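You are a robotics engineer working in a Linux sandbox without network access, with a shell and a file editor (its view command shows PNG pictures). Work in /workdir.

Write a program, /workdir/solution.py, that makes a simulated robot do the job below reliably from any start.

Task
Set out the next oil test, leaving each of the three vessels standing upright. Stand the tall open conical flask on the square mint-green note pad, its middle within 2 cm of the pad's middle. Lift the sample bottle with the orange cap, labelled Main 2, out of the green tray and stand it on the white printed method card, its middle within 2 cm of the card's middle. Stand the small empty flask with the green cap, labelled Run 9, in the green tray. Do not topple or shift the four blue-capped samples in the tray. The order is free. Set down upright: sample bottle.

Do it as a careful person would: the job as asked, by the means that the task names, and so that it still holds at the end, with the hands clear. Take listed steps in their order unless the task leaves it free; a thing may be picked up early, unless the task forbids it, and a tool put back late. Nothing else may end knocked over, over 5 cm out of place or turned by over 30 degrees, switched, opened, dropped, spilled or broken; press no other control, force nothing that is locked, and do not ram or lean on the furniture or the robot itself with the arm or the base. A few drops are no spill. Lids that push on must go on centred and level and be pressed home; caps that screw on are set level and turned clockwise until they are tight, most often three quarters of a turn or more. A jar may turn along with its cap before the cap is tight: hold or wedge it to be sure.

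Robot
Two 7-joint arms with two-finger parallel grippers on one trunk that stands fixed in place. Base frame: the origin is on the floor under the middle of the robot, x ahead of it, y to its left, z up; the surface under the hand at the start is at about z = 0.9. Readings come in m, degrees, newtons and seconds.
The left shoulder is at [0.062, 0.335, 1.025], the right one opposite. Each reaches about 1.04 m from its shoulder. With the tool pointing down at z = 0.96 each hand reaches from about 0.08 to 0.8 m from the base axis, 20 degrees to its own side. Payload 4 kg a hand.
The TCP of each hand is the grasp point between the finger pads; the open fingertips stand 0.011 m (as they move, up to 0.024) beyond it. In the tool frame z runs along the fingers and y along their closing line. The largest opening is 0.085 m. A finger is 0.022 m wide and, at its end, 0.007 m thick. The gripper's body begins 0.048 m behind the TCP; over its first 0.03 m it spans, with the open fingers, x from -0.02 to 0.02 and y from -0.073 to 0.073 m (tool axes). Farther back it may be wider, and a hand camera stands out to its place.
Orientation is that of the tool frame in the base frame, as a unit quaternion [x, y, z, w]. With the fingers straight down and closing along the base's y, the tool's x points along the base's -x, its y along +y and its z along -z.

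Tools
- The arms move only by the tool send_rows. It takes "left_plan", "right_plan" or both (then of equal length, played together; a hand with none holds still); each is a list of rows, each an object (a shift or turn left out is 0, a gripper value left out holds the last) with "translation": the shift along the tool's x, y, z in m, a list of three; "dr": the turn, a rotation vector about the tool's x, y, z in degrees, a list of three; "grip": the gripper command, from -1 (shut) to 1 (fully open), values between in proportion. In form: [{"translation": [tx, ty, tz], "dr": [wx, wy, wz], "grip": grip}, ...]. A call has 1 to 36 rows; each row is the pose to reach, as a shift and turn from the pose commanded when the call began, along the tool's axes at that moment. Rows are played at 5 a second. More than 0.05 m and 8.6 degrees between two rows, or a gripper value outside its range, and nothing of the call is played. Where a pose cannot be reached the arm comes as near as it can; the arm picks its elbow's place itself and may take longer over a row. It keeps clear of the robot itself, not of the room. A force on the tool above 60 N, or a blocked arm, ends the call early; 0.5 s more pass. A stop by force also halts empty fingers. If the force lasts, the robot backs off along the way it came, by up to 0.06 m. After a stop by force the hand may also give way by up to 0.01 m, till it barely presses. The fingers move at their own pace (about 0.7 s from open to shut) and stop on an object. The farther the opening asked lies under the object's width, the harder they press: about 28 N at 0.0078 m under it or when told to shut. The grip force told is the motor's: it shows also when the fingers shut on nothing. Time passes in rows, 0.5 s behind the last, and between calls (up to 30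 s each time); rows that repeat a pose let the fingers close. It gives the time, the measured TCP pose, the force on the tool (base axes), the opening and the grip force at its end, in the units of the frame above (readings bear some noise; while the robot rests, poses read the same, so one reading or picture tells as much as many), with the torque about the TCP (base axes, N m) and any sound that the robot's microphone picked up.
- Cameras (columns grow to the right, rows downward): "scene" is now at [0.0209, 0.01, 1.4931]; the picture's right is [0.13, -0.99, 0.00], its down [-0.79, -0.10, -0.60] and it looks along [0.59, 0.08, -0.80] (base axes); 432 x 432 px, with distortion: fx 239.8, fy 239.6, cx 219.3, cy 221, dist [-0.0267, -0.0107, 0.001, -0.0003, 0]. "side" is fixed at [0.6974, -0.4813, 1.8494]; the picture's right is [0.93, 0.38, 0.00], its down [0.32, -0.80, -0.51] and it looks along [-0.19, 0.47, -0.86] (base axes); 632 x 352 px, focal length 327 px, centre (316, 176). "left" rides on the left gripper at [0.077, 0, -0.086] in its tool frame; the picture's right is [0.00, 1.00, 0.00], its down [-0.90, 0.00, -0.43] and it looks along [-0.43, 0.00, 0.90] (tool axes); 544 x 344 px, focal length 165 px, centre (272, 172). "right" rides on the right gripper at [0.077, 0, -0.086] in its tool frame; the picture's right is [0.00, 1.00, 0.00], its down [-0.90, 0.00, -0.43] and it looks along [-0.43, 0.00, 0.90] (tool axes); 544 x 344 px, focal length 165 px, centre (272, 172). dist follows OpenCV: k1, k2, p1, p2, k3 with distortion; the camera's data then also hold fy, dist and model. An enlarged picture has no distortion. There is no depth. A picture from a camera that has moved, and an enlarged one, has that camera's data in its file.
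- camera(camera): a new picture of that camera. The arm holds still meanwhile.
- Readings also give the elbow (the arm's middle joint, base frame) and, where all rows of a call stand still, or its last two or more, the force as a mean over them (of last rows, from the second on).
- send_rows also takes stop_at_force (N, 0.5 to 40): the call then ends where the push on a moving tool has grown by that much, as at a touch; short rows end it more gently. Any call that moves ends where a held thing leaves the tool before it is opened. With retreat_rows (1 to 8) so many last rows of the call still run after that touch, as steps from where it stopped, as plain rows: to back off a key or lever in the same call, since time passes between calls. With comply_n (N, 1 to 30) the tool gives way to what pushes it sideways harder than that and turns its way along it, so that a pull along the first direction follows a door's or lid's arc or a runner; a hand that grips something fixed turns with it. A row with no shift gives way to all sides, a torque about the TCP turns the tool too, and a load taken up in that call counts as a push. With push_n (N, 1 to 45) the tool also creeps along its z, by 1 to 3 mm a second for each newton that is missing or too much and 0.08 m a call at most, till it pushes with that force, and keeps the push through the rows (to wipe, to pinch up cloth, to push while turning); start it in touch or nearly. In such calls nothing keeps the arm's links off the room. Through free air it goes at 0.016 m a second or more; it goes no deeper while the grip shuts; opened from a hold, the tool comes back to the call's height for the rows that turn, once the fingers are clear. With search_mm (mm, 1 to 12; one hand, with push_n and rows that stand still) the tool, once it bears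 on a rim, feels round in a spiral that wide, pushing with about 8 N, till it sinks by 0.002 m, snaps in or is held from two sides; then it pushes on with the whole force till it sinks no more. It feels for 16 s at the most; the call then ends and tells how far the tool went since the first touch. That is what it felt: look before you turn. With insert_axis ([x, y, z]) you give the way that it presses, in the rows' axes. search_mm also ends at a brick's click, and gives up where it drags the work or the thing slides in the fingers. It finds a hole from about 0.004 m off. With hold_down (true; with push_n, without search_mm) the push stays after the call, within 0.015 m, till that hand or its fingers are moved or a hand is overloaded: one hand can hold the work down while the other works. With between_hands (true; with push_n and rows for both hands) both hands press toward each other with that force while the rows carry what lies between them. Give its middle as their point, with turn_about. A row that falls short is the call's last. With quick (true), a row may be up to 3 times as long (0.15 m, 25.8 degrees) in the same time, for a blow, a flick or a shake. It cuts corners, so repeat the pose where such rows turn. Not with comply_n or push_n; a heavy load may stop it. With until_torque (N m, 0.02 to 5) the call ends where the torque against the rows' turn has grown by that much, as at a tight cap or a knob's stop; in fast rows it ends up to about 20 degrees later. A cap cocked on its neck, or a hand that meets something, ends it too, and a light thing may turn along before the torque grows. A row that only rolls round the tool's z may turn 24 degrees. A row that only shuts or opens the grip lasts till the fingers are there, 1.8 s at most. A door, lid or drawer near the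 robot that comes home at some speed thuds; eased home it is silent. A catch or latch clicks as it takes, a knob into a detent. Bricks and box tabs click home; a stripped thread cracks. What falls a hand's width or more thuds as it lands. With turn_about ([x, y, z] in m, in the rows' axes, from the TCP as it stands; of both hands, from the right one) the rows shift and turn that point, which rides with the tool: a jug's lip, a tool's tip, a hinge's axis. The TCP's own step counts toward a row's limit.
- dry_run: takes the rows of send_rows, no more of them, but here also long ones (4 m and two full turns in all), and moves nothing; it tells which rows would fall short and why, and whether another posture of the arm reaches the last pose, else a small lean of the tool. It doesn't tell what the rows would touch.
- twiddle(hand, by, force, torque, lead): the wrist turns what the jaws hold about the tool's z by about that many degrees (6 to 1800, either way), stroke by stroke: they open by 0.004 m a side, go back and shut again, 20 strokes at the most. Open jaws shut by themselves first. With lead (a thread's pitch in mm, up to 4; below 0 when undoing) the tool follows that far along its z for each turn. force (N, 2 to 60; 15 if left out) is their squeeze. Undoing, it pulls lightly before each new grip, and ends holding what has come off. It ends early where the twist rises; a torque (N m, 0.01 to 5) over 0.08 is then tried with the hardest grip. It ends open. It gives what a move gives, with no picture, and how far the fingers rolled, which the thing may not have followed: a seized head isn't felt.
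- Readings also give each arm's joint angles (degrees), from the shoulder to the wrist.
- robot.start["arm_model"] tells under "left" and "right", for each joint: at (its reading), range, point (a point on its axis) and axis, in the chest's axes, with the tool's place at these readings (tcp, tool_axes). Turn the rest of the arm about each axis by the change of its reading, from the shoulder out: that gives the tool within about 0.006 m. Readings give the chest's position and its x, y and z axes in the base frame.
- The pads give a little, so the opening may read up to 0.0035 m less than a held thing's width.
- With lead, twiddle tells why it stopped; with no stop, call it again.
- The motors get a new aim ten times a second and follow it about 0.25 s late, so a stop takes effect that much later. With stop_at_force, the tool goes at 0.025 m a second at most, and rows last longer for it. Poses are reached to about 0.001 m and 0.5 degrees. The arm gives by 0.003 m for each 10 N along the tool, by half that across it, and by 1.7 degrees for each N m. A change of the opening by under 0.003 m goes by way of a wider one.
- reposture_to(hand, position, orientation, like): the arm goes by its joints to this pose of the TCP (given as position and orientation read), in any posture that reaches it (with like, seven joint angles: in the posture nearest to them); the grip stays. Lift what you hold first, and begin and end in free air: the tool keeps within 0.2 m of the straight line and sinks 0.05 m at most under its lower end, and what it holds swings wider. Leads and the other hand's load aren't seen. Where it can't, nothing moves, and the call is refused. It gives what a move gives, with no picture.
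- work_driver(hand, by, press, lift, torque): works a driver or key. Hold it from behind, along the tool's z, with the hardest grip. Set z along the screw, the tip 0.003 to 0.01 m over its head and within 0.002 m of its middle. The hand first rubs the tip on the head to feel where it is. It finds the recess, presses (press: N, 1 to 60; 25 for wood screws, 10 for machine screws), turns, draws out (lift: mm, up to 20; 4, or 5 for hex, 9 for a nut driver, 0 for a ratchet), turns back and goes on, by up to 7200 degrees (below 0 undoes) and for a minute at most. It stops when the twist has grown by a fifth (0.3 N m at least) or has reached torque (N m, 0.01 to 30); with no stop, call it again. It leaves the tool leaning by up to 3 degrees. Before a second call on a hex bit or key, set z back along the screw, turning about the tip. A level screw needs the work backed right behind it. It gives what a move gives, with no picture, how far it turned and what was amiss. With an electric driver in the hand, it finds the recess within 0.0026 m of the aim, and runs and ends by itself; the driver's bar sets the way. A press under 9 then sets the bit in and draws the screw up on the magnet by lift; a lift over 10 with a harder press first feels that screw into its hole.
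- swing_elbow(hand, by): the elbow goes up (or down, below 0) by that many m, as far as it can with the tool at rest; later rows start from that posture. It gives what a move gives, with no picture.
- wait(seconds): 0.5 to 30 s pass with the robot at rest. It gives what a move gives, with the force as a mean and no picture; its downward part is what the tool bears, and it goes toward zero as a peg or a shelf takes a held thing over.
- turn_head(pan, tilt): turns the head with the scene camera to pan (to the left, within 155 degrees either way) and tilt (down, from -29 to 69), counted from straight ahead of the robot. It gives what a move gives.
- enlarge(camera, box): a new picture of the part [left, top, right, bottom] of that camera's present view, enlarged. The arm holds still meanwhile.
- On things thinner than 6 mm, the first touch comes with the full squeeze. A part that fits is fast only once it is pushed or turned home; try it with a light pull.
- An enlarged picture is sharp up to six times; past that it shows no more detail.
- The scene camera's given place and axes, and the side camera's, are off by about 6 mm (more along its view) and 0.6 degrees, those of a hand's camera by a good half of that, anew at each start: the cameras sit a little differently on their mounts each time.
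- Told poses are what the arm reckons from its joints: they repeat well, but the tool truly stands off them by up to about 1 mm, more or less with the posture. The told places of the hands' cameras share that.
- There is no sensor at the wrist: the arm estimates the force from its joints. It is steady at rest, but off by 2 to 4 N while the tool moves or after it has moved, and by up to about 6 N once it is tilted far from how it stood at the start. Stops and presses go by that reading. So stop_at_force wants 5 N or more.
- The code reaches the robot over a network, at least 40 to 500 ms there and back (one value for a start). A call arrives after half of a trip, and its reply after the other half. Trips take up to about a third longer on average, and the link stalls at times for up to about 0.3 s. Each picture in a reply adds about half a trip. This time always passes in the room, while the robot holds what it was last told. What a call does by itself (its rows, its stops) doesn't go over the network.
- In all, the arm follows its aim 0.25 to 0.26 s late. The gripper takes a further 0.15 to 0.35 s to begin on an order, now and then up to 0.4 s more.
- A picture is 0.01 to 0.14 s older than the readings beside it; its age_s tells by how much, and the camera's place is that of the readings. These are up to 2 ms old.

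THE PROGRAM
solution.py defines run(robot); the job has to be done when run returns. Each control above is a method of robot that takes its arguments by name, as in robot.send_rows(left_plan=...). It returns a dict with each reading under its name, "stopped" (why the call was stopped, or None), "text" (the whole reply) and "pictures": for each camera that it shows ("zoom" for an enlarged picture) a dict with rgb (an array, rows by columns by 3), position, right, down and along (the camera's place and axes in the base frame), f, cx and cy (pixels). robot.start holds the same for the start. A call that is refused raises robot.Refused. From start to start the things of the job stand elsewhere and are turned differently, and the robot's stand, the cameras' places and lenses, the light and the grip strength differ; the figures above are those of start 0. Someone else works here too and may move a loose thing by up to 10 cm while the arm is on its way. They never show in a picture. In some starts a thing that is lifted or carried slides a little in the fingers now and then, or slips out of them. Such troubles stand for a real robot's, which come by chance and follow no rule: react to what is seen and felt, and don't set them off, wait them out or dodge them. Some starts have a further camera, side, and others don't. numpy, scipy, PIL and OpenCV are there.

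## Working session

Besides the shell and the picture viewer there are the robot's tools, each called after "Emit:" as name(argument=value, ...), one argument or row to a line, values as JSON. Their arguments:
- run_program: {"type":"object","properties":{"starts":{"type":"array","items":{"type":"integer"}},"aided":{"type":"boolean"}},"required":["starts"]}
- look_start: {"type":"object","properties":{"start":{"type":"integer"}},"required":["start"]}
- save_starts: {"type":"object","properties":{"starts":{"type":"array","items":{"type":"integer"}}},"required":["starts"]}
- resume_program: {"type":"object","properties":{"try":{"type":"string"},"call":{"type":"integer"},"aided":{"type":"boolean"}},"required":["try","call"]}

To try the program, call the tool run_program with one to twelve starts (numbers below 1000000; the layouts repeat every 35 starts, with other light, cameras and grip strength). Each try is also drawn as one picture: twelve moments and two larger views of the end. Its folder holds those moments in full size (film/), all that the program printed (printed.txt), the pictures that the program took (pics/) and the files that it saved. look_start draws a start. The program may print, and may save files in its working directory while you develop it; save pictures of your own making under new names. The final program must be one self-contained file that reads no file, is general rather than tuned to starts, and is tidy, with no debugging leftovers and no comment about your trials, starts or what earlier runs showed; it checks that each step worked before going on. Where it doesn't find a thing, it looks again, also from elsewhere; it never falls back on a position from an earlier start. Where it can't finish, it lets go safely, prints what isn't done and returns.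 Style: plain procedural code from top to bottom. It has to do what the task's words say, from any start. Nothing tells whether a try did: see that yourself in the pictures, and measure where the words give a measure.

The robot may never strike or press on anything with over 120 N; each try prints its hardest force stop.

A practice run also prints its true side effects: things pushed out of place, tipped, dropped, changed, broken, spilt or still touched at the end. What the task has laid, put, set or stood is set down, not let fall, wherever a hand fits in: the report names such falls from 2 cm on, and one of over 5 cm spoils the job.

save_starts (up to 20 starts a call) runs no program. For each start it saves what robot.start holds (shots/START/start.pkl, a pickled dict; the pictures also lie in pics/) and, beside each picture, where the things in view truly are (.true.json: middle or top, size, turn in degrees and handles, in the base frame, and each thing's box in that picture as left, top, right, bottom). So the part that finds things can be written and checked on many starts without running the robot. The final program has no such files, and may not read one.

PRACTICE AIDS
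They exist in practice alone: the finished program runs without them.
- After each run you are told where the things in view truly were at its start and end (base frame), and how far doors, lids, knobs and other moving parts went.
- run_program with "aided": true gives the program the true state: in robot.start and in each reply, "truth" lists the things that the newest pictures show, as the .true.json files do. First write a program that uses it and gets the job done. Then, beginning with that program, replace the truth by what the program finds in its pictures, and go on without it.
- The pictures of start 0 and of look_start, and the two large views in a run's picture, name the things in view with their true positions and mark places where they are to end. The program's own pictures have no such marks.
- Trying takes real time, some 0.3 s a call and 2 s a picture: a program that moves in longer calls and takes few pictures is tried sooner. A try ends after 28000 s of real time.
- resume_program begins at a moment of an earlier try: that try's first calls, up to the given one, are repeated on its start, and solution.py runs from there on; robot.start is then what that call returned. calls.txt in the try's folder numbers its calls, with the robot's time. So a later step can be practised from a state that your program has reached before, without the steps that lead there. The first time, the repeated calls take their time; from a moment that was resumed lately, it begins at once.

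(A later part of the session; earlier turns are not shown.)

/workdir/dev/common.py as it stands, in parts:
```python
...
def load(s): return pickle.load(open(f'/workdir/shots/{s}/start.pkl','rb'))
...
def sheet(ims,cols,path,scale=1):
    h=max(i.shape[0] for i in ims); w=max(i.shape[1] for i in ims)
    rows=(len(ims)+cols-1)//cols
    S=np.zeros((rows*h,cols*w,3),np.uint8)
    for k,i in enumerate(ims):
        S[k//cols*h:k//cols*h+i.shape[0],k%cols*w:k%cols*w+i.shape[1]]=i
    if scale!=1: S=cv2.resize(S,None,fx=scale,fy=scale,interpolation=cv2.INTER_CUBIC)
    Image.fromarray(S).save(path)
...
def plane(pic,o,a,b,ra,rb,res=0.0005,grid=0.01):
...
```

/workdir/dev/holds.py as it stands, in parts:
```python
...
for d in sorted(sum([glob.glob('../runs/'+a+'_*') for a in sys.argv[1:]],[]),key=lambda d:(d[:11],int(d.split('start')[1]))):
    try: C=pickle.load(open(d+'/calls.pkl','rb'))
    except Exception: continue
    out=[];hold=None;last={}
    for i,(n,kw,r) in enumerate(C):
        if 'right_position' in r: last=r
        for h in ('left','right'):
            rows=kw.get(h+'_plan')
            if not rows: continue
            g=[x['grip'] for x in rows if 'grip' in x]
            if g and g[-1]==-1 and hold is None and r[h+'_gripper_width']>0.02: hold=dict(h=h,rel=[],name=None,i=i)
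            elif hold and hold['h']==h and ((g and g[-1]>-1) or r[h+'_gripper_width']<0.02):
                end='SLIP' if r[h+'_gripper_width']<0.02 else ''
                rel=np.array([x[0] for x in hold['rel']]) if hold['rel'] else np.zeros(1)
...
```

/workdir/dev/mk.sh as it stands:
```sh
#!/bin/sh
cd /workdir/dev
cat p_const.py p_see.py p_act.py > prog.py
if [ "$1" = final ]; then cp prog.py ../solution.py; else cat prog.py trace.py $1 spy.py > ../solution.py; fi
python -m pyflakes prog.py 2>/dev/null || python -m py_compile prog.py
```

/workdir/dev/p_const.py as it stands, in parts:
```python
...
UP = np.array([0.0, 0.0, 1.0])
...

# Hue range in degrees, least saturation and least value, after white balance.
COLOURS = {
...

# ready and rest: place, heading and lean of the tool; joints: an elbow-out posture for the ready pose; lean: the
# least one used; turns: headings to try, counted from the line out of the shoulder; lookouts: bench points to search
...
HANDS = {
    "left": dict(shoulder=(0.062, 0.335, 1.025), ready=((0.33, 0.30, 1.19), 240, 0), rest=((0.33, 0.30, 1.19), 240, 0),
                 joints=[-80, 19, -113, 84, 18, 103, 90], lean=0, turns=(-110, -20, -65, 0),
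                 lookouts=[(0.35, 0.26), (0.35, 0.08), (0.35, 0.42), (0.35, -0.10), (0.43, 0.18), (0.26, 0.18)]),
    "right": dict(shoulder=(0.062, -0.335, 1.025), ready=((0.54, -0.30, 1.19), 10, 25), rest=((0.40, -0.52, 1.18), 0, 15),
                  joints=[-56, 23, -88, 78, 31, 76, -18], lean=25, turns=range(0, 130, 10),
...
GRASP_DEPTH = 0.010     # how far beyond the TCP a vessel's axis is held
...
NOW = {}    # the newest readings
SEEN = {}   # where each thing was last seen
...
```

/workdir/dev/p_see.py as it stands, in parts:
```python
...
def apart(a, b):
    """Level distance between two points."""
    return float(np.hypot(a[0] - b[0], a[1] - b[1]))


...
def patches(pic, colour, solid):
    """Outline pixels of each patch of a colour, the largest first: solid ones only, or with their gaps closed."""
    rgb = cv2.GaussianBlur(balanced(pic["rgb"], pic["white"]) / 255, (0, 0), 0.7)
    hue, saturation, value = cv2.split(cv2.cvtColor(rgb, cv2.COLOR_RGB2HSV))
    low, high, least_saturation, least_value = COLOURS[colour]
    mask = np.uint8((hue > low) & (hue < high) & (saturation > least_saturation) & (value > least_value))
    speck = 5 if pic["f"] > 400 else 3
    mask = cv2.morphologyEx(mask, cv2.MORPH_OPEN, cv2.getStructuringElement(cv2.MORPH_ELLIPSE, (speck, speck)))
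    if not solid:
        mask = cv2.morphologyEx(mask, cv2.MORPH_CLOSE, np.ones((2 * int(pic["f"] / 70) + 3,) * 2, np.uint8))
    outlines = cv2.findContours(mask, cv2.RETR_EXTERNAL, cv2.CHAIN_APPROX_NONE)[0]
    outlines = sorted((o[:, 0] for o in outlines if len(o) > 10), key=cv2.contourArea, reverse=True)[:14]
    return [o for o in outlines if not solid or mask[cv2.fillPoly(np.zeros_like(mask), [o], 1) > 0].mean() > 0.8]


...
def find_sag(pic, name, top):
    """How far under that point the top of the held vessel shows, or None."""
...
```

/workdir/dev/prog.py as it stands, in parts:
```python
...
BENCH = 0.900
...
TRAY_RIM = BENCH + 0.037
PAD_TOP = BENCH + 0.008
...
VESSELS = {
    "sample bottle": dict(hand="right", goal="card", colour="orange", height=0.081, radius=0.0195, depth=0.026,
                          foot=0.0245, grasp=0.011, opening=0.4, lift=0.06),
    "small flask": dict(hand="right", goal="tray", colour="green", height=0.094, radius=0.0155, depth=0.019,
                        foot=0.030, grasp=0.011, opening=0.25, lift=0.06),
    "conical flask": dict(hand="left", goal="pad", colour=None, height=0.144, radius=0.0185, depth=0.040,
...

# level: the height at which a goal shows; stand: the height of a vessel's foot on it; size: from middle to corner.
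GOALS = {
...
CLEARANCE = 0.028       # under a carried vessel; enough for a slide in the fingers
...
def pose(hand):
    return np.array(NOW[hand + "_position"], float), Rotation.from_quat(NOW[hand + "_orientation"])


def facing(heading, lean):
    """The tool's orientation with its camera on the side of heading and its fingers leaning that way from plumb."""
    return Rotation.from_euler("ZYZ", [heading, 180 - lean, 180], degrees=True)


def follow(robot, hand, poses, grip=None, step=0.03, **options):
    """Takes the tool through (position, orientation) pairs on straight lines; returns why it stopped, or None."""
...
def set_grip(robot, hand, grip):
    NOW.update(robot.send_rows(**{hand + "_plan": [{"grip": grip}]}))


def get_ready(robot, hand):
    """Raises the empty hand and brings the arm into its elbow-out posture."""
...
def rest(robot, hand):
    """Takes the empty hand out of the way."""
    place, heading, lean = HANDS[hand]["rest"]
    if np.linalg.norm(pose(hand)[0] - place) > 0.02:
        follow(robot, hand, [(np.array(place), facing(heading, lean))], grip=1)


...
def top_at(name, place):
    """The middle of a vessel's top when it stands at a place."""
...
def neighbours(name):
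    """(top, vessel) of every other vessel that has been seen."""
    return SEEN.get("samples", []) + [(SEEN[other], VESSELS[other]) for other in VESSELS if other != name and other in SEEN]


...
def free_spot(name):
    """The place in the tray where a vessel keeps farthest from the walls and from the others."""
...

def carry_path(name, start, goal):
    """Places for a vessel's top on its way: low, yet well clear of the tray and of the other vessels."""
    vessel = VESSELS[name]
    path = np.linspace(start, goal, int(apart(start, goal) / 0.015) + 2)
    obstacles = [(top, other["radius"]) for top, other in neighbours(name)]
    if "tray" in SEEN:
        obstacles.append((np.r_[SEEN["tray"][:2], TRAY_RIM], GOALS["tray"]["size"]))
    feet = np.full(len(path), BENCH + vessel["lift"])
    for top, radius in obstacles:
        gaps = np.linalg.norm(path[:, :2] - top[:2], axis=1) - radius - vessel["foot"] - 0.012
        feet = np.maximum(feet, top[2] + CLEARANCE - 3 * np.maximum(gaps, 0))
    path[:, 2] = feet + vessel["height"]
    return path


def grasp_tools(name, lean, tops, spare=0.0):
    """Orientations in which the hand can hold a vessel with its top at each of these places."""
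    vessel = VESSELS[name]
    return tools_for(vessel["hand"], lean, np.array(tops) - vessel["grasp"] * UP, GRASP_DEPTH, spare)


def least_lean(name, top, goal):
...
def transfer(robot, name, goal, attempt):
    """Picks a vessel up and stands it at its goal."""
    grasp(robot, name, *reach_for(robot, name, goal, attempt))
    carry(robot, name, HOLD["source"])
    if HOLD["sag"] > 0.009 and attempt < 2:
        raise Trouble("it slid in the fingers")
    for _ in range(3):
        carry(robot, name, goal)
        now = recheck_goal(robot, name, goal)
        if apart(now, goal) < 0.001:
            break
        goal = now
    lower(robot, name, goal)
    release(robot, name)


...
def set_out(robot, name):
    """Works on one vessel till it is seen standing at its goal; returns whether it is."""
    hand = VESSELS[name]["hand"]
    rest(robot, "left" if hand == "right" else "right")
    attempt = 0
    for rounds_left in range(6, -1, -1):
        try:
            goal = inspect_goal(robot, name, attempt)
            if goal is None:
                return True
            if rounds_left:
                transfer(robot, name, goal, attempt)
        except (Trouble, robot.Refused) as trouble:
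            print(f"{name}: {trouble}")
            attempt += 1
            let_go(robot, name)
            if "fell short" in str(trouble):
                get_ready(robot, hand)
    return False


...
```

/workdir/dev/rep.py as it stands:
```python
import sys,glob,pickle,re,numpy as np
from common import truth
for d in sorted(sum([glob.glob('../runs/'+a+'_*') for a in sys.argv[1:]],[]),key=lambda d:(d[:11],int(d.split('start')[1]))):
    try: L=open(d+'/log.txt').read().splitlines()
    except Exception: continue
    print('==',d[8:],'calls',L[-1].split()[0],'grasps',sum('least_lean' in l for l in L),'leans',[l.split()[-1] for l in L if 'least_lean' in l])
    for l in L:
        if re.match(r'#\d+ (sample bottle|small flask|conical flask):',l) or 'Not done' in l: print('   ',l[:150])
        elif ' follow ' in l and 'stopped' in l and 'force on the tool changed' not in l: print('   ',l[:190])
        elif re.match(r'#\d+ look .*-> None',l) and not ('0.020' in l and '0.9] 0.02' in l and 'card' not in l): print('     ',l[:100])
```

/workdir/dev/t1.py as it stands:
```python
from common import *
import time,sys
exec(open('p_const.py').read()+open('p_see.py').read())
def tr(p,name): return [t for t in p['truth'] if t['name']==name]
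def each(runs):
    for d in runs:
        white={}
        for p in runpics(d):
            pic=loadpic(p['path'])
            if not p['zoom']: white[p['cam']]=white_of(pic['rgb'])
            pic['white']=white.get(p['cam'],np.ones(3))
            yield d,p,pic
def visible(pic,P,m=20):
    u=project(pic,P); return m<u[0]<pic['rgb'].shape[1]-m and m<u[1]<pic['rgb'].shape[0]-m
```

View /workdir/view/a.png

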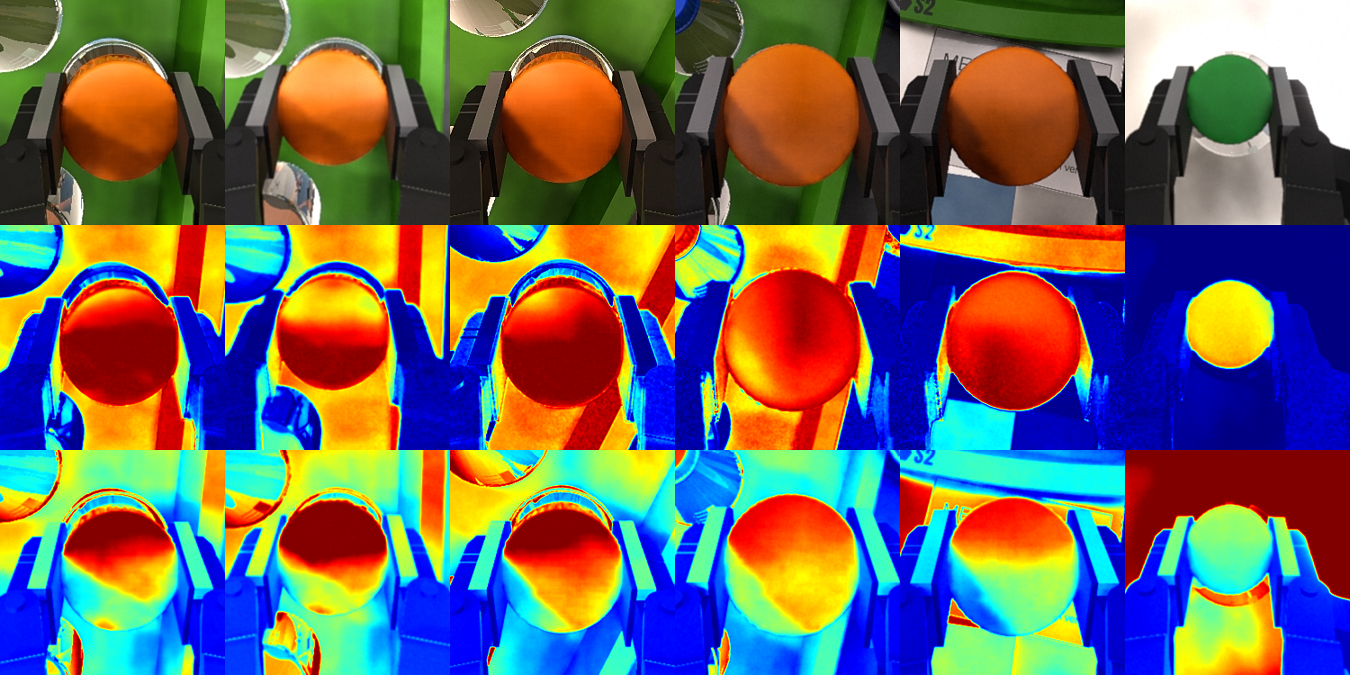

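```bash
cd /workdir/dev; cat > t8.py <<'E'
from t1 import *
ims=[]
for _,p,pic in each(['/workdir/runs/008_start1']):
    if p['n'] in (121,193,196): 
        print(p['n'],pic['position'],pic['f'],tr(p,'sample bottle')[:1])
        ims.append(np.hstack([pic['rgb'],cv2.resize(plane(pic,np.array([0.828,-0.235,0.927]),[0,-1,0],[-1,0,0],(-0.07,0.07),(-0.07,0.07),res=0.0004),(344,344))]))
sheet(ims,1,'../view/a.png',1.3)
E
python t8.py; grep -n 'tray' ../runs/008_start1/log.txt | head -8 | cut -c1-100
```

```text
121 [ 0.7534 -0.2484  1.2676] 291.5 [{'name': 'sample bottle', 'centre': [0.828, -0.235, 0.927], 'size': [0.049, 0.049, 0.078], 'yaw': -111.0, 'tilt': 92, 'foot_top_z': [0.894, 0.959]}]
193 [ 0.7191 -0.1896  1.2717] 165.2 [{'name': 'sample bottle', 'centre': [0.828, -0.235, 0.927], 'size': [0.049, 0.049, 0.078], 'yaw': -111.0, 'tilt': 92, 'foot_top_z': [0.894, 0.959]}]
196 [ 0.7189 -0.1896  1.2717] 294.5 [{'name': 'sample bottle', 'centre': [0.828, -0.235, 0.927], 'size': [0.049, 0.049, 0.078], 'yaw': -111.0, 'tilt': 92, 'foot_top_z': [0.894, 0.959]}]
3:#9 look  scene tray [0.781, -0.16, -0.015] 0.020 -> [0.779, -0.159, 0.01] 
4:#9 look  scene tray (0.550,0.000) 0.500 -> [0.779, -0.159, 0.01] 
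6:#14 look  right tray [0.805, -0.171, 0.004] 0.020 -> [0.804, -0.17, 0.004] 
7:#14 look  right tray [0.779, -0.159, 0.01] 0.130 -> [0.804, -0.17, 0.004] 
149:#196 look  right tray [0.805, -0.17, 0.002] 0.020 -> [0.804, -0.17, 0.001] 
150:#196 look  right tray [0.804, -0.17, 0.004] 0.130 -> [0.804, -0.17, 0.001] 
176:#236 look  right tray [0.804, -0.17, 0.001] 0.020 -> [0.804, -0.17, 0.001] 
180:#244 look  right tray [0.804, -0.17, 0.001] 0.020 -> [0.804, -0.17, 0.002] 
```

View /workdir/view/a.png

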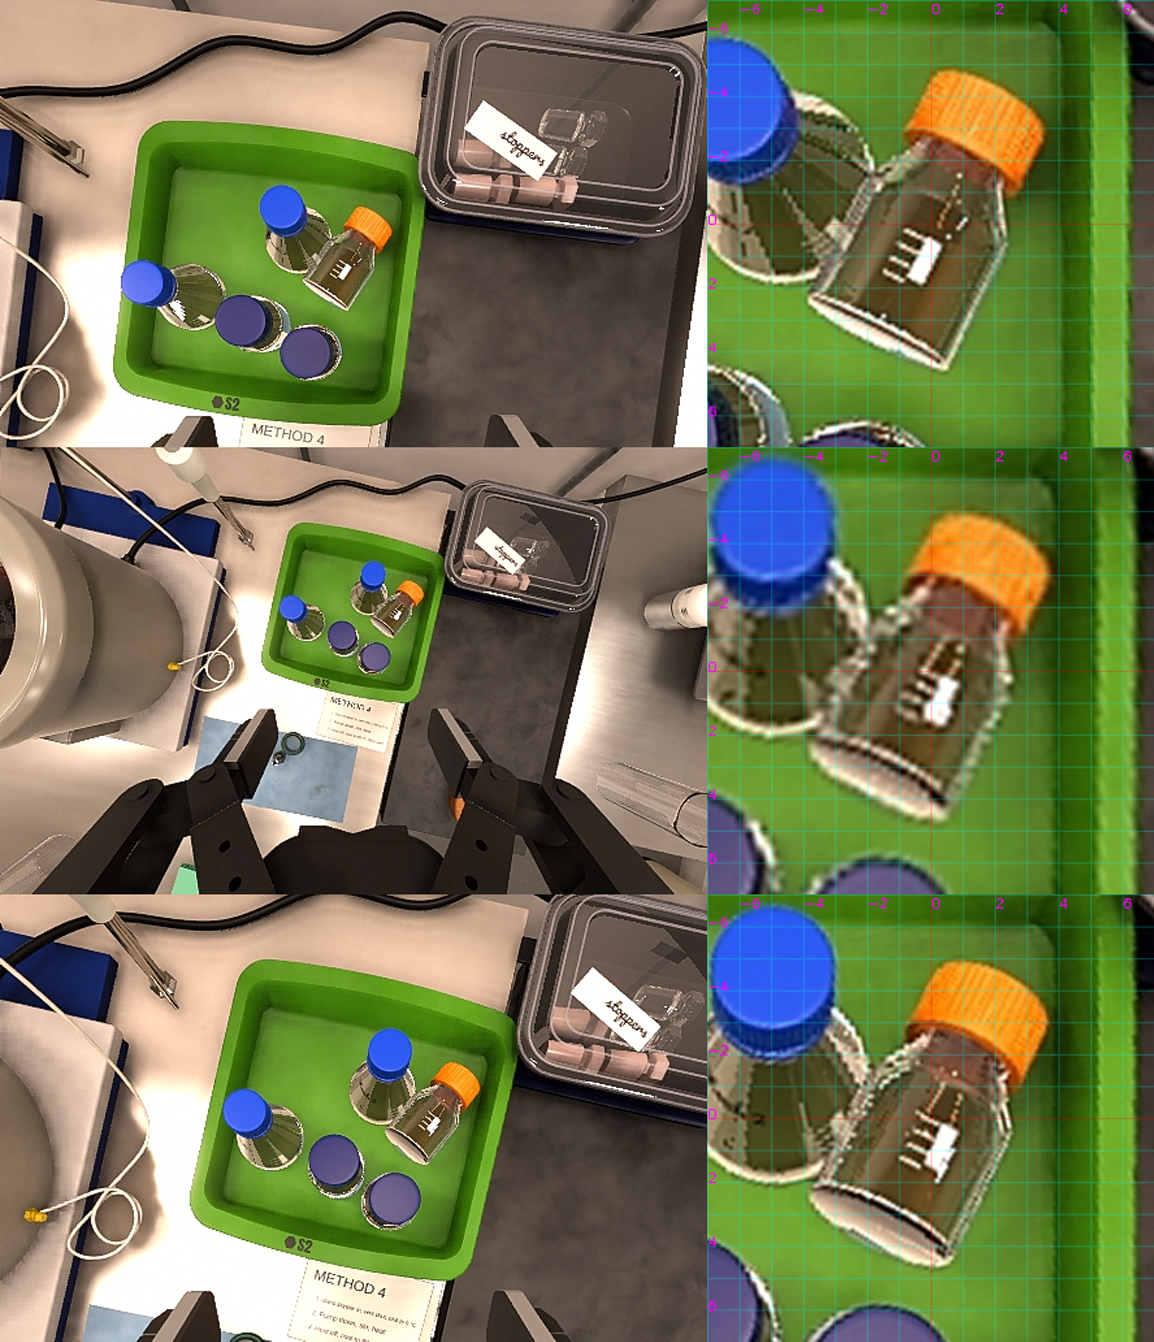

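```bash
cd /workdir/dev; python - <<'E'
s=open('p_const.py').read()
a=s[s.index('# Hue range'):s.index('# ready and rest')]
b='''# Hue range in degrees, least saturation, least value and least product of the two, after white balance.
COLOURS = {
    "orange": (15, 48, 0.50, 0.18, 0.20),
    "green": (114, 142, 0.38, 0.10, 0),
    "tray": (80, 112, 0.28, 0.08, 0),
    "mint": (135, 180, 0.15, 0.15, 0),
    "mint under glass": (90, 190, 0.07, 0.12, 0),
    "blue": (216, 255, 0.28, 0.10, 0),
}

'''
open('p_const.py','w').write(s.replace(a,b))
s=open('p_see.py').read()
a=s[s.index('    low, high, least_saturation, least_value = COLOURS'):s.index('    speck =')]
b='''    low, high, *least = COLOURS[colour]
    mask = np.uint8((hue > low) & (hue < high) & (np.dstack([saturation, value, saturation * value]) > least).all(-1))
'''
open('p_see.py','w').write(s.replace(a,b))
E
cat > ts.py <<'E'
exec(open('t1.py').read())
import collections
for d in sorted(glob.glob('../runs/00[78]_*')):
    G=[];prev=-9
    for _,p,pic in each([d]):
        if not p['zoom'] or p['cam']!='right' or not 0.036<p['read']['right_gripper_width']<0.04 or pic['f']<400: continue
        c=[np.array(t['centre']) for t in tr(p,'sample bottle') if apart(t['centre'],p['read']['right_position'])<0.02]
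        if not c: continue
        s=find_sag(pic,'sample bottle',c[0]+[0,0,0.042])
        G.append(None if s is None else round(s*1e3))
    print(d[8:],G[:30])
E
python ts.py
cat > x_deep.py <<'E'
def run(robot):
    NOW.update(robot.start)
    for hand in HANDS: get_ready(robot, hand)
    rest(robot,'left')
    print('ok',set_out(robot,'sample bottle'))
    def where():
        T=robot.camera(camera='right')['truth']
        p=pose('right')[0]
        return min([t for t in T if t['name']=='sample bottle' and t['centre'][0]<SEEN['tray'][0]-0.1],key=lambda t:apart(t['centre'],p))
    tool=facing(10,25)
    for k in range(14):
        t=where()
        if t['tilt']>10: print('CYC toppled'); break
        c=np.array(t['centre']); g=c+[0,0,0.042-0.042]-GRASP_DEPTH*tool.apply(UP)
        follow(robot,'right',[(g+0.07*UP,tool)],grip=0.7)
        follow(robot,'right',[(g,tool)])
        set_grip(robot,'right',-1); w0=NOW['right_gripper_width']
        st=follow(robot,'right',[(g+0.06*UP,tool)],step=0.02)
        t1=where(); s1=c[2]+0.06-t1['centre'][2]
        st2=follow(robot,'right',[(g+[0,-0.02,0.06],tool),(g+0.06*UP,tool)],step=0.005)
        t2=where(); s2=c[2]+0.06-t2['centre'][2]
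        print('CYC',k,w0,NOW['right_gripper_width'],round(s1*1e3),round(s2*1e3),t2['tilt'],st,st2)
        if NOW['right_gripper_width']>0.02: follow(robot,'right',[(g+(s2+0.001)*UP,tool)],step=0.015)
        set_grip(robot,'right',0.7)
        follow(robot,'right',[(g+0.09*UP,tool)])
E
./mk.sh x_deep.py
```

```text
007_start0 [2, 1, 0, 0, 0, 0, 0, 0, -1, 0, 0, -1, 2, -1, 0, 0, 0, 0, 0, 2, 0, 0, 0, 0, -1, -1, 0, 0, 0, 0]
007_start1 [-2, -1, -3, -3, -4, -4, -4, -5, -5, -5, -5, -5]
007_start5 [-4, 0, -1, -4, -5, -5, -5, -5, -5, -5, -5, -6, -5, -5, -5, -5, -4, -5, -5, -5, -5, -4, -5, -5, -5, -5, -6]
007_start7 [-1, -5, -5, -3, -5, -2, -3, -5, -5, -4, -4, -5, -2, -3, -5, -3, -5, -5, -2, -2, -2, -2, -5, -4, -2, -2, -3, -2, -5, -5]
008_start1 [-1, -1]
008_start2 [4, 4, 4, 4, 2, 3]
008_start3 [2, 0, 0]
008_start4 [-3, -4, -4]
008_start6 [0, 0, -2, -2]
008_start8 [9, 8, 8, 10, 10]
```

Emit:
run_program(
  starts=[1,5,3],
  aided=true,
)

```text
start 1: the program ran to its end; ended at 279 s after 210 calls; force stops 0; side effects: none; picture: runs/009_start1/film.png
truly, at the start (base frame, m): conical flask middle [0.288, 0.232, 0.972], turned -27.0 degrees; mint note pad middle [0.286, -0.01, 0.904], turned -5.0 degrees; sample bottle middle [0.812, -0.246, 0.942], turned -135.0 degrees; method card middle [0.636, -0.213, 0.9], turned -93.0 degrees; sample flask middle [0.33, -0.2, 0.945], turned -90.0 degrees; green tray top [0.805, -0.169, 0.903], turned -90.0 degrees; sample flask middle [0.778, -0.095, 0.949], turned -132.0 degrees; sample flask middle [0.843, -0.187, 0.949], turned -128.0 degrees; sample bottle middle [0.76, -0.164, 0.942], turned -128.0 degrees; sample bottle middle [0.742, -0.215, 0.942], turned -140.0 degrees; boiling flask middle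 [0.676, 0.188, 1.081], turned -90.0 degrees; mantle heat switch middle [0.538, 0.177, 0.964], turned to -0.0 degrees (shut 0.0, open 24.0); steel elbow middle [0.676, 0.22, 1.216], turned -90.0 degrees; stirrer dial middle [0.531, 0.232, 0.965], turned to 0.0 degrees (shut 0.0, open 270.0); screw cap middle [0.33, -0.2, 0.985], turned -90.0 degrees; heating mantle middle [0.684, 0.205, 0.999], turned -90.0 degrees
truly, at the end (base frame, m): conical flask middle [0.288, 0.232, 0.972], turned -27.0 degrees; mint note pad middle [0.286, -0.01, 0.904], turned -5.0 degrees; sample bottle middle [0.647, -0.224, 0.939], turned -135.0 degrees; method card middle [0.637, -0.22, 0.9], turned -91.0 degrees; sample flask middle [0.33, -0.2, 0.945], turned -90.0 degrees; green tray top [0.805, -0.169, 0.903], turned -90.0 degrees; sample flask middle [0.778, -0.095, 0.949], turned -132.0 degrees; sample flask middle [0.843, -0.186, 0.949], turned -128.0 degrees; sample bottle middle [0.76, -0.163, 0.942], turned -128.0 degrees; sample bottle middle [0.742, -0.214, 0.942], turned -140.0 degrees; screw cap middle [0.647, -0.224, 0.971], turned -135.0 degrees; screw cap middle [0.742, -0.214, 0.974], turned -140.0 degrees; screw cap middle [0.76, -0.163, 0.974], turned -128.0 degrees; centring ring middle [0.573, -0.116, 0.905], turned -90.0 degrees; screw cap middle [0.778, -0.095, 0.988], turned -132.0 degrees; steel hose barb middle [0.545, -0.099, 0.914], turned -90.0 degrees
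truly, parts that move: mantle heat switch turns from 0 (shut) to 24 (open) degrees: -0 at the start, -0 to -0 on the way, -0 at the end; stirrer dial turns from 0 (shut) to 270 (open) degrees: 0 at the start, 0 to 0 on the way, 0 at the end; big flange clamp turns from 0 (shut) to 60 (open) degrees: -0 at the start, -0 to -0 on the way, -0 at the end; black joint clamp turns from 0 (shut) to 100 (open) degrees: 0 at the start, 0 to 0 on the way, 0 at the end; joint clamp lock screw turns from 0 (shut) to 180 (open) degrees: 0 at the start, 0 to 0 on the way, 0 at the end

start 5: the program ran to its end; ended at 252 s after 211 calls; force stops 0; side effects: none; picture: runs/009_start5/film.png
truly, at the start (base frame, m): conical flask middle [0.406, 0.057, 0.972], turned 165.0 degrees; mint note pad middle [0.433, -0.084, 0.904], turned 85.0 degrees; sample bottle middle [0.912, -0.246, 0.942], turned -135.0 degrees; method card middle [0.736, -0.213, 0.9], turned -93.0 degrees; sample flask middle [0.43, -0.2, 0.945], turned -90.0 degrees; green tray top [0.905, -0.169, 0.903], turned -90.0 degrees; sample flask middle [0.878, -0.095, 0.949], turned -132.0 degrees; sample flask middle [0.943, -0.187, 0.949], turned -128.0 degrees; sample bottle middle [0.86, -0.164, 0.942], turned -128.0 degrees; sample bottle middle [0.842, -0.215, 0.942], turned -140.0 degrees; screw cap middle [0.43, -0.2, 0.985], turned -90.0 degrees; mantle heat switch middle [0.638, 0.177, 0.964], turned to -0.0 degrees (shut 0.0, open 24.0); stirrer dial middle [0.631, 0.232, 0.965], turned to 0.0 degrees (shut 0.0, open 270.0); blue shop towel middle [0.62, -0.093, 0.9], its own corners [[0.548, 0.04, 0.902], [0.556, -0.23, 0.9], [0.691, -0.226, 0.9], [0.683, 0.044, 0.9]],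 100% lying open; steel hose barb middle [0.645, -0.099, 0.914], turned -90.0 degrees; centring ring middle [0.673, -0.116, 0.905], turned -90.0 degrees
truly, at the end (base frame, m): conical flask middle [0.406, 0.057, 0.972], turned 165.0 degrees; mint note pad middle [0.433, -0.084, 0.904], turned 85.0 degrees; sample bottle middle [0.719, -0.223, 0.939], turned -134.0 degrees; method card middle [0.727, -0.22, 0.9], turned -94.0 degrees; sample flask middle [0.43, -0.2, 0.945], turned -90.0 degrees; green tray top [0.905, -0.169, 0.903], turned -90.0 degrees; sample flask middle [0.878, -0.095, 0.949], turned -132.0 degrees; sample flask middle [0.943, -0.187, 0.949], turned -128.0 degrees; sample bottle middle [0.86, -0.164, 0.942], turned -128.0 degrees; sample bottle middle [0.842, -0.215, 0.942], turned -140.0 degrees; screw cap middle [0.719, -0.223, 0.971], turned -134.0 degrees; screw cap middle [0.842, -0.215, 0.974], turned -140.0 degrees; screw cap middle [0.86, -0.164, 0.974], turned -128.0 degrees; centring ring middle [0.671, -0.117, 0.905], turned -93.0 degrees; steel hose barb middle [0.644, -0.098, 0.914], turned -92.0 degrees; white blanking plug middle [0.658, -0.073, 0.911], turned -93.0 degrees
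truly, parts that move: mantle heat switch turns from 0 (shut) to 24 (open) degrees: -0 at the start, -0 to -0 on the way, -0 at the end; stirrer dial turns from 0 (shut) to 270 (open) degrees: 0 at the start, 0 to 0 on the way, 0 at the end; joint clamp lock screw turns from 0 (shut) to 180 (open) degrees: 0 at the start, 0 to 0 on the way, 0 at the end

start 3: the program ran to its end; ended at 221 s after 209 calls; force stops 0; side effects: none; picture: runs/009_start3/film.png
truly, at the start (base frame, m): conical flask middle [0.319, 0.325, 0.972], turned 163.0 degrees; mint note pad middle [0.358, -0.093, 0.904], turned 163.0 degrees; sample bottle middle [0.812, -0.246, 0.942], turned -135.0 degrees; method card middle [0.636, -0.214, 0.9], turned -93.0 degrees; sample flask middle [0.33, -0.2, 0.945], turned -90.0 degrees; green tray top [0.805, -0.169, 0.903], turned -90.0 degrees; sample flask middle [0.778, -0.095, 0.949], turned -132.0 degrees; sample flask middle [0.843, -0.187, 0.949], turned -128.0 degrees; sample bottle middle [0.76, -0.164, 0.942], turned -128.0 degrees; sample bottle middle [0.742, -0.215, 0.942], turned -140.0 degrees; screw cap middle [0.33, -0.2, 0.985], turned -90.0 degrees; mantle heat switch middle [0.538, 0.176, 0.964], turned to -0.0 degrees (shut 0.0, open 24.0); stirrer dial middle [0.531, 0.231, 0.965], turned to 0.0 degrees (shut 0.0, open 270.0); steel elbow middle [0.676, 0.22, 1.216], turned -90.0 degrees; blue shop towel middle [0.52, -0.093, 0.9], its own corners [[0.448, 0.04, 0.902], [0.456, -0.23, 0.9], [0.591, -0.226, 0.9], [0.583, 0.044, 0.9]], 100% lying open; cork ring middle [0.55, -0.45, 0.915], turned -90.0 degrees
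truly, at the end (base frame, m): conical flask middle [0.319, 0.325, 0.972], turned 163.0 degrees; mint note pad middle [0.358, -0.093, 0.904], turned 163.0 degrees; sample bottle middle [0.619, -0.231, 0.939], turned -141.0 degrees; method card middle [0.623, -0.231, 0.9], turned -94.0 degrees; sample flask middle [0.33, -0.2, 0.945], turned -90.0 degrees; green tray top [0.805, -0.169, 0.903], turned -90.0 degrees; sample flask middle [0.778, -0.095, 0.949], turned -132.0 degrees; sample flask middle [0.843, -0.187, 0.949], turned -128.0 degrees; sample bottle middle [0.76, -0.164, 0.942], turned -128.0 degrees; sample bottle middle [0.742, -0.215, 0.942], turned -140.0 degrees; screw cap middle [0.619, -0.231, 0.971], turned -141.0 degrees; screw cap middle [0.742, -0.215, 0.974], turned -140.0 degrees; screw cap middle [0.76, -0.164, 0.974], turned -128.0 degrees; centring ring middle [0.57, -0.118, 0.905], turned -94.0 degrees; steel hose barb middle [0.544, -0.098, 0.914], turned -94.0 degrees; white blanking plug middle [0.558, -0.073, 0.911], turned -94.0 degrees
truly, parts that move: mantle heat switch turns from 0 (shut) to 24 (open) degrees: -0 at the start, -0 to -0 on the way, -0 at the end; stirrer dial turns from 0 (shut) to 270 (open) degrees: 0 at the start, 0 to 0 on the way, 0 at the end; black joint clamp turns from 0 (shut) to 100 (open) degrees: 0 at the start, 0 to 0 on the way, 0 at the end; big flange clamp turns from 0 (shut) to 60 (open) degrees: -0 at the start, -0 to -0 on the way, -0 at the end; joint clamp lock screw turns from 0 (shut) to 180 (open) degrees: 0 at the start, 0 to 0 on the way, 0 at the end
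```

```bash
cd /workdir/runs; grep -E 'CYC|sample bottle:' 009_*/log.txt | cut -c1-150
```

```text
009_start1/log.txt:#65 CYC 0 0.0476 0.0468 -1 0 0 None None
009_start1/log.txt:#76 CYC 1 0.0468 0.0463 2 2 1 None None
009_start1/log.txt:#87 CYC 2 0.0463 0.0463 1 1 1 None None
009_start1/log.txt:#98 CYC 3 0.0463 0.0 60 60 0 None stopped in row 1 (right hand): the held thing left the tool; the commanded pose is now the measur
009_start1/log.txt:#108 CYC 4 0.0476 0.0476 -1 -1 0 None None
009_start1/log.txt:#119 CYC 5 0.0476 0.0476 -1 0 0 None None
009_start1/log.txt:#130 CYC 6 0.0463 0.0463 1 0 0 None None
009_start1/log.txt:#141 CYC 7 0.0463 0.0463 4 4 2 None None
009_start1/log.txt:#152 CYC 8 0.0463 0.0463 -1 -1 0 None None
009_start1/log.txt:#163 CYC 9 0.0463 0.0463 -2 -1 0 None None
009_start1/log.txt:#174 CYC 10 0.0463 0.0463 4 4 2 None None
009_start1/log.txt:#185 CYC 11 0.0463 0.0463 1 1 0 None None
009_start1/log.txt:#196 CYC 12 0.0463 0.0463 0 0 1 None None
009_start1/log.txt:#207 CYC 13 0.0468 0.0468 0 -1 1 None None
009_start3/log.txt:#65 CYC 0 0.0471 0.0471 0 -1 0 None None
009_start3/log.txt:#76 CYC 1 0.0471 0.0471 -1 -1 1 None None
009_start3/log.txt:#87 CYC 2 0.0471 0.0471 -1 0 1 None None
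009_start3/log.txt:#98 CYC 3 0.0467 0.0 60 60 0 None stopped in row 3 (right hand): the held thing left the tool; the commanded pose is now the measur
009_start3/log.txt:#108 CYC 4 0.0467 0.0389 47 47 3 None None
009_start3/log.txt:#119 CYC 5 0.0467 0.0467 0 -1 0 None None
009_start3/log.txt:#130 CYC 6 0.0467 0.0467 -1 -1 0 None None
009_start3/log.txt:#141 CYC 7 0.0467 0.0465 -2 1 3 None None
009_start3/log.txt:#152 CYC 8 0.0467 0.0465 1 6 3 None None
009_start3/log.txt:#163 CYC 9 0.0465 0.0465 -1 -1 0 None None
009_start3/log.txt:#174 CYC 10 0.0465 0.0465 4 3 1 None None
009_start3/log.txt:#185 CYC 11 0.0465 0.0465 -1 -1 0 None None
009_start3/log.txt:#196 CYC 12 0.0465 0.0 60 60 0 None stopped in row 2 (right hand): the held thing left the tool; the commanded pose is now the meas
009_start3/log.txt:#206 CYC 13 0.0481 0.0481 -1 -1 0 None None
009_start5/log.txt:#68 CYC 0 0.0472 0.0472 -1 -1 0 None None
009_start5/log.txt:#79 CYC 1 0.0472 0.0472 -1 -1 0 None None
009_start5/log.txt:#90 CYC 2 0.0468 0.0468 -1 0 0 None None
009_start5/log.txt:#101 CYC 3 0.0464 0.038 40 41 0 None None
009_start5/log.txt:#112 CYC 4 0.0468 0.0464 2 2 2 None None
009_start5/log.txt:#123 CYC 5 0.0468 0.0384 44 44 1 None None
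009_start5/log.txt:#134 CYC 6 0.0464 0.0464 -1 -1 0 None None
009_start5/log.txt:#145 CYC 7 0.0464 0.0464 0 1 0 None None
009_start5/log.txt:#156 CYC 8 0.0464 0.0 60 60 0 None stopped in row 1 (right hand): the held thing left the tool; the commanded pose is now the measu
009_start5/log.txt:#166 CYC 9 0.0468 0.0468 0 0 0 None None
009_start5/log.txt:#177 CYC 10 0.0468 0.0468 -1 -1 0 None None
009_start5/log.txt:#188 CYC 11 0.0464 0.0 60 60 0 stopped in row 4 (right hand): the held thing left the tool; the commanded pose is now the measured 
009_start5/log.txt:#198 CYC 12 0.0472 0.0472 0 1 0 None None
009_start5/log.txt:#209 CYC 13 0.0468 0.0 60 60 0 stopped in row 3 (right hand): the held thing left the tool; the commanded pose is now the measured 
```

```bash
cd /workdir/dev; python - <<'E'
s=open('p_act.py').read()
def rep(a,b):
    global s
    assert s.count(a)==1,a
    s=s.replace(a,b)
def between(a,b,new):
    global s
    i=s.index(a); j=s.index(b,i); s=s[:i]+new+s[j:]
between('def carry_path(','def grasp_tools(','''def carry_path(name, start, goal):
    """Places for a vessel's top on its way: clear of the tray, and round the other vessels if a slight bow will do."""
    vessel = VESSELS[name]
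    obstacles = [(top, other["radius"]) for top, other in neighbours(name)]
    if "tray" in SEEN:
        obstacles.append((np.r_[SEEN["tray"][:2], TRAY_RIM], GOALS["tray"]["size"]))
    length = apart(start, goal) + 1e-6
    shares = np.linspace(0, 1, int(length / 0.015) + 2)[:, None]
    paths = []
    for bow in np.linspace(-0.06, 0.06, 25):
        path = start + shares * (goal - start) + bow * np.sin(np.pi * shares) * np.cross(UP, goal - start) / length
        feet = np.full(len(path), BENCH + vessel["lift"])
        for top, radius in obstacles:
            over = np.linalg.norm(path[:, :2] - top[:2], axis=1) < radius + vessel["foot"] + 0.014
            feet[over] = np.maximum(feet[over], top[2] + CLEARANCE)
        path[:, 2] = (feet - 1.5 * length * np.abs(shares - shares.T)).max(1) + vessel["height"]
        paths.append((feet.max() + 0.4 * abs(bow), path))
    return min(paths, key=lambda item: item[0])[1]


''')
rep('''HOLD["sag"] > 0.009 and attempt < 2''','''HOLD["sag"] > 0.011 and attempt < 3''')
rep('''            if "fell short" in str(trouble):
                get_ready(robot, hand)
''','''            get_ready(robot, hand)
''')
open('p_act.py','w').write(s)
s=open('p_const.py').read()
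between('# level: the height','# Hue range','''# level: the height at which a goal shows; size: from its middle to a corner.
GOALS = {
    "card": dict(level=BENCH, size=0.06),
    "tray": dict(level=TRAY_RIM, size=0.17),
    "pad": dict(level=PAD_TOP, size=0.055),
}

''')
open('p_const.py','w').write(s)
E
./mk.sh; cat > tp.py <<'E'
exec(open('prog.py').read())
np.set_printoptions(precision=3,suppress=True,linewidth=150)
B,F=VESSELS['sample bottle'],VESSELS['small flask']
SEEN['tray']=np.array([0.805,-0.169,0]); SEEN['samples']=[(np.array(p),v) for p,v in (([0.843,-0.187,0.997],F),([0.778,-0.095,0.997],F),([0.742,-0.215,0.984],B),([0.76,-0.164,0.984],B))]
a=np.array([0.812,-0.246,0.984]); g=np.array([0.636,-0.214,0.981])
print((carry_path('sample bottle',a,g)-[0,0,0.081]).T); print((carry_path('sample bottle',a,a)-[0,0,0.081]).T)
SEEN['sample bottle']=g
print((carry_path('small flask',np.array([0.33,-0.2,0.994]),top_at('small flask',free_spot('small flask')))-[0,0,0.094]).T)
E
python tp.py
```

```text
[[ 0.812  0.795  0.778  0.762  0.746  0.73   0.715  0.701  0.687  0.674  0.661  0.648  0.636]
 [-0.246 -0.256 -0.265 -0.273 -0.278 -0.28  -0.279 -0.275 -0.267 -0.257 -0.244 -0.229 -0.214]
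 [ 0.965  0.965  0.965  0.965  0.965  0.965  0.965  0.965  0.965  0.965  0.965  0.965  0.965]]
[[ 0.812  0.812]
 [-0.246 -0.246]
 [ 0.965  0.965]]
[[ 0.33   0.345  0.359  0.374  0.389  0.403  0.418  0.433  0.448  0.462  0.477  0.492  0.506  0.521  0.536  0.55   0.565  0.58   0.595  0.609  0.624
   0.639  0.653  0.668  0.683  0.697  0.712  0.727  0.741  0.756  0.771  0.786  0.8    0.815  0.83   0.844  0.859]
 [-0.2   -0.198 -0.195 -0.193 -0.191 -0.188 -0.186 -0.183 -0.181 -0.179 -0.176 -0.174 -0.172 -0.169 -0.167 -0.165 -0.162 -0.16  -0.157 -0.155 -0.153
  -0.15  -0.148 -0.146 -0.143 -0.141 -0.139 -0.136 -0.134 -0.132 -0.129 -0.127 -0.124 -0.122 -0.12  -0.117 -0.115]
 [ 0.96   0.96   0.96   0.96   0.96   0.96   0.96   0.96   0.96   0.96   0.96   0.96   0.96   0.96   0.96   0.96   0.96   0.96   0.965  0.987  1.009
   0.987  0.965  0.965  0.967  0.99   1.012  1.012  1.025  1.025  1.025  1.025  1.025  1.025  1.025  1.003  0.98 ]]
```

```bash
cd /workdir/dev; python - <<'E'
s=open('p_act.py').read()
a='''        path[:, 2] = (feet - 1.5'''
b='''        feet = np.minimum(np.maximum.accumulate(feet), np.maximum.accumulate(feet[::-1])[::-1])  # no dips on the way
        path[:, 2] = (feet - 1.5'''
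assert a in s
open('p_act.py','w').write(s.replace(a,b))
s=open('rep.py').read()
s=s.replace("""not ('0.020' in l and '0.9] 0.02' in l and 'card' not in l)""","""'-v' in sys.argv""")
s+='''
    C=pickle.load(open(d+'/calls.pkl','rb'))
    first={};last={}
    for n,kw,r in C:
        T=r.get('truth',[])
        for nm in ('conical flask','mint note pad','method card','green tray'):
            for t in T:
                if t['name']==nm: c=np.array(t.get('centre',t.get('top'))); first.setdefault(nm,c); last[nm]=c
    if last:
        mv={k:round(float(np.hypot(*(last[k]-first[k])[:2]))*1e3) for k in last if k!='conical flask'}
        print('    moved',{k:v for k,v in mv.items() if v>2},'conical off',round(float(np.hypot(*(last['conical flask']-last['mint note pad'])[:2]))*1e3))
'''
open('rep.py','w').write(s)
E
./mk.sh; python tp.py | tail -2
```

```text
 [ 0.96   0.96   0.96   0.96   0.96   0.96   0.96   0.96   0.96   0.96   0.96   0.96   0.96   0.96   0.96   0.96   0.96   0.96   0.965  0.987  1.009
   1.009  1.009  1.009  1.009  1.009  1.012  1.012  1.025  1.025  1.025  1.025  1.025  1.025  1.025  1.003  0.98 ]]
```

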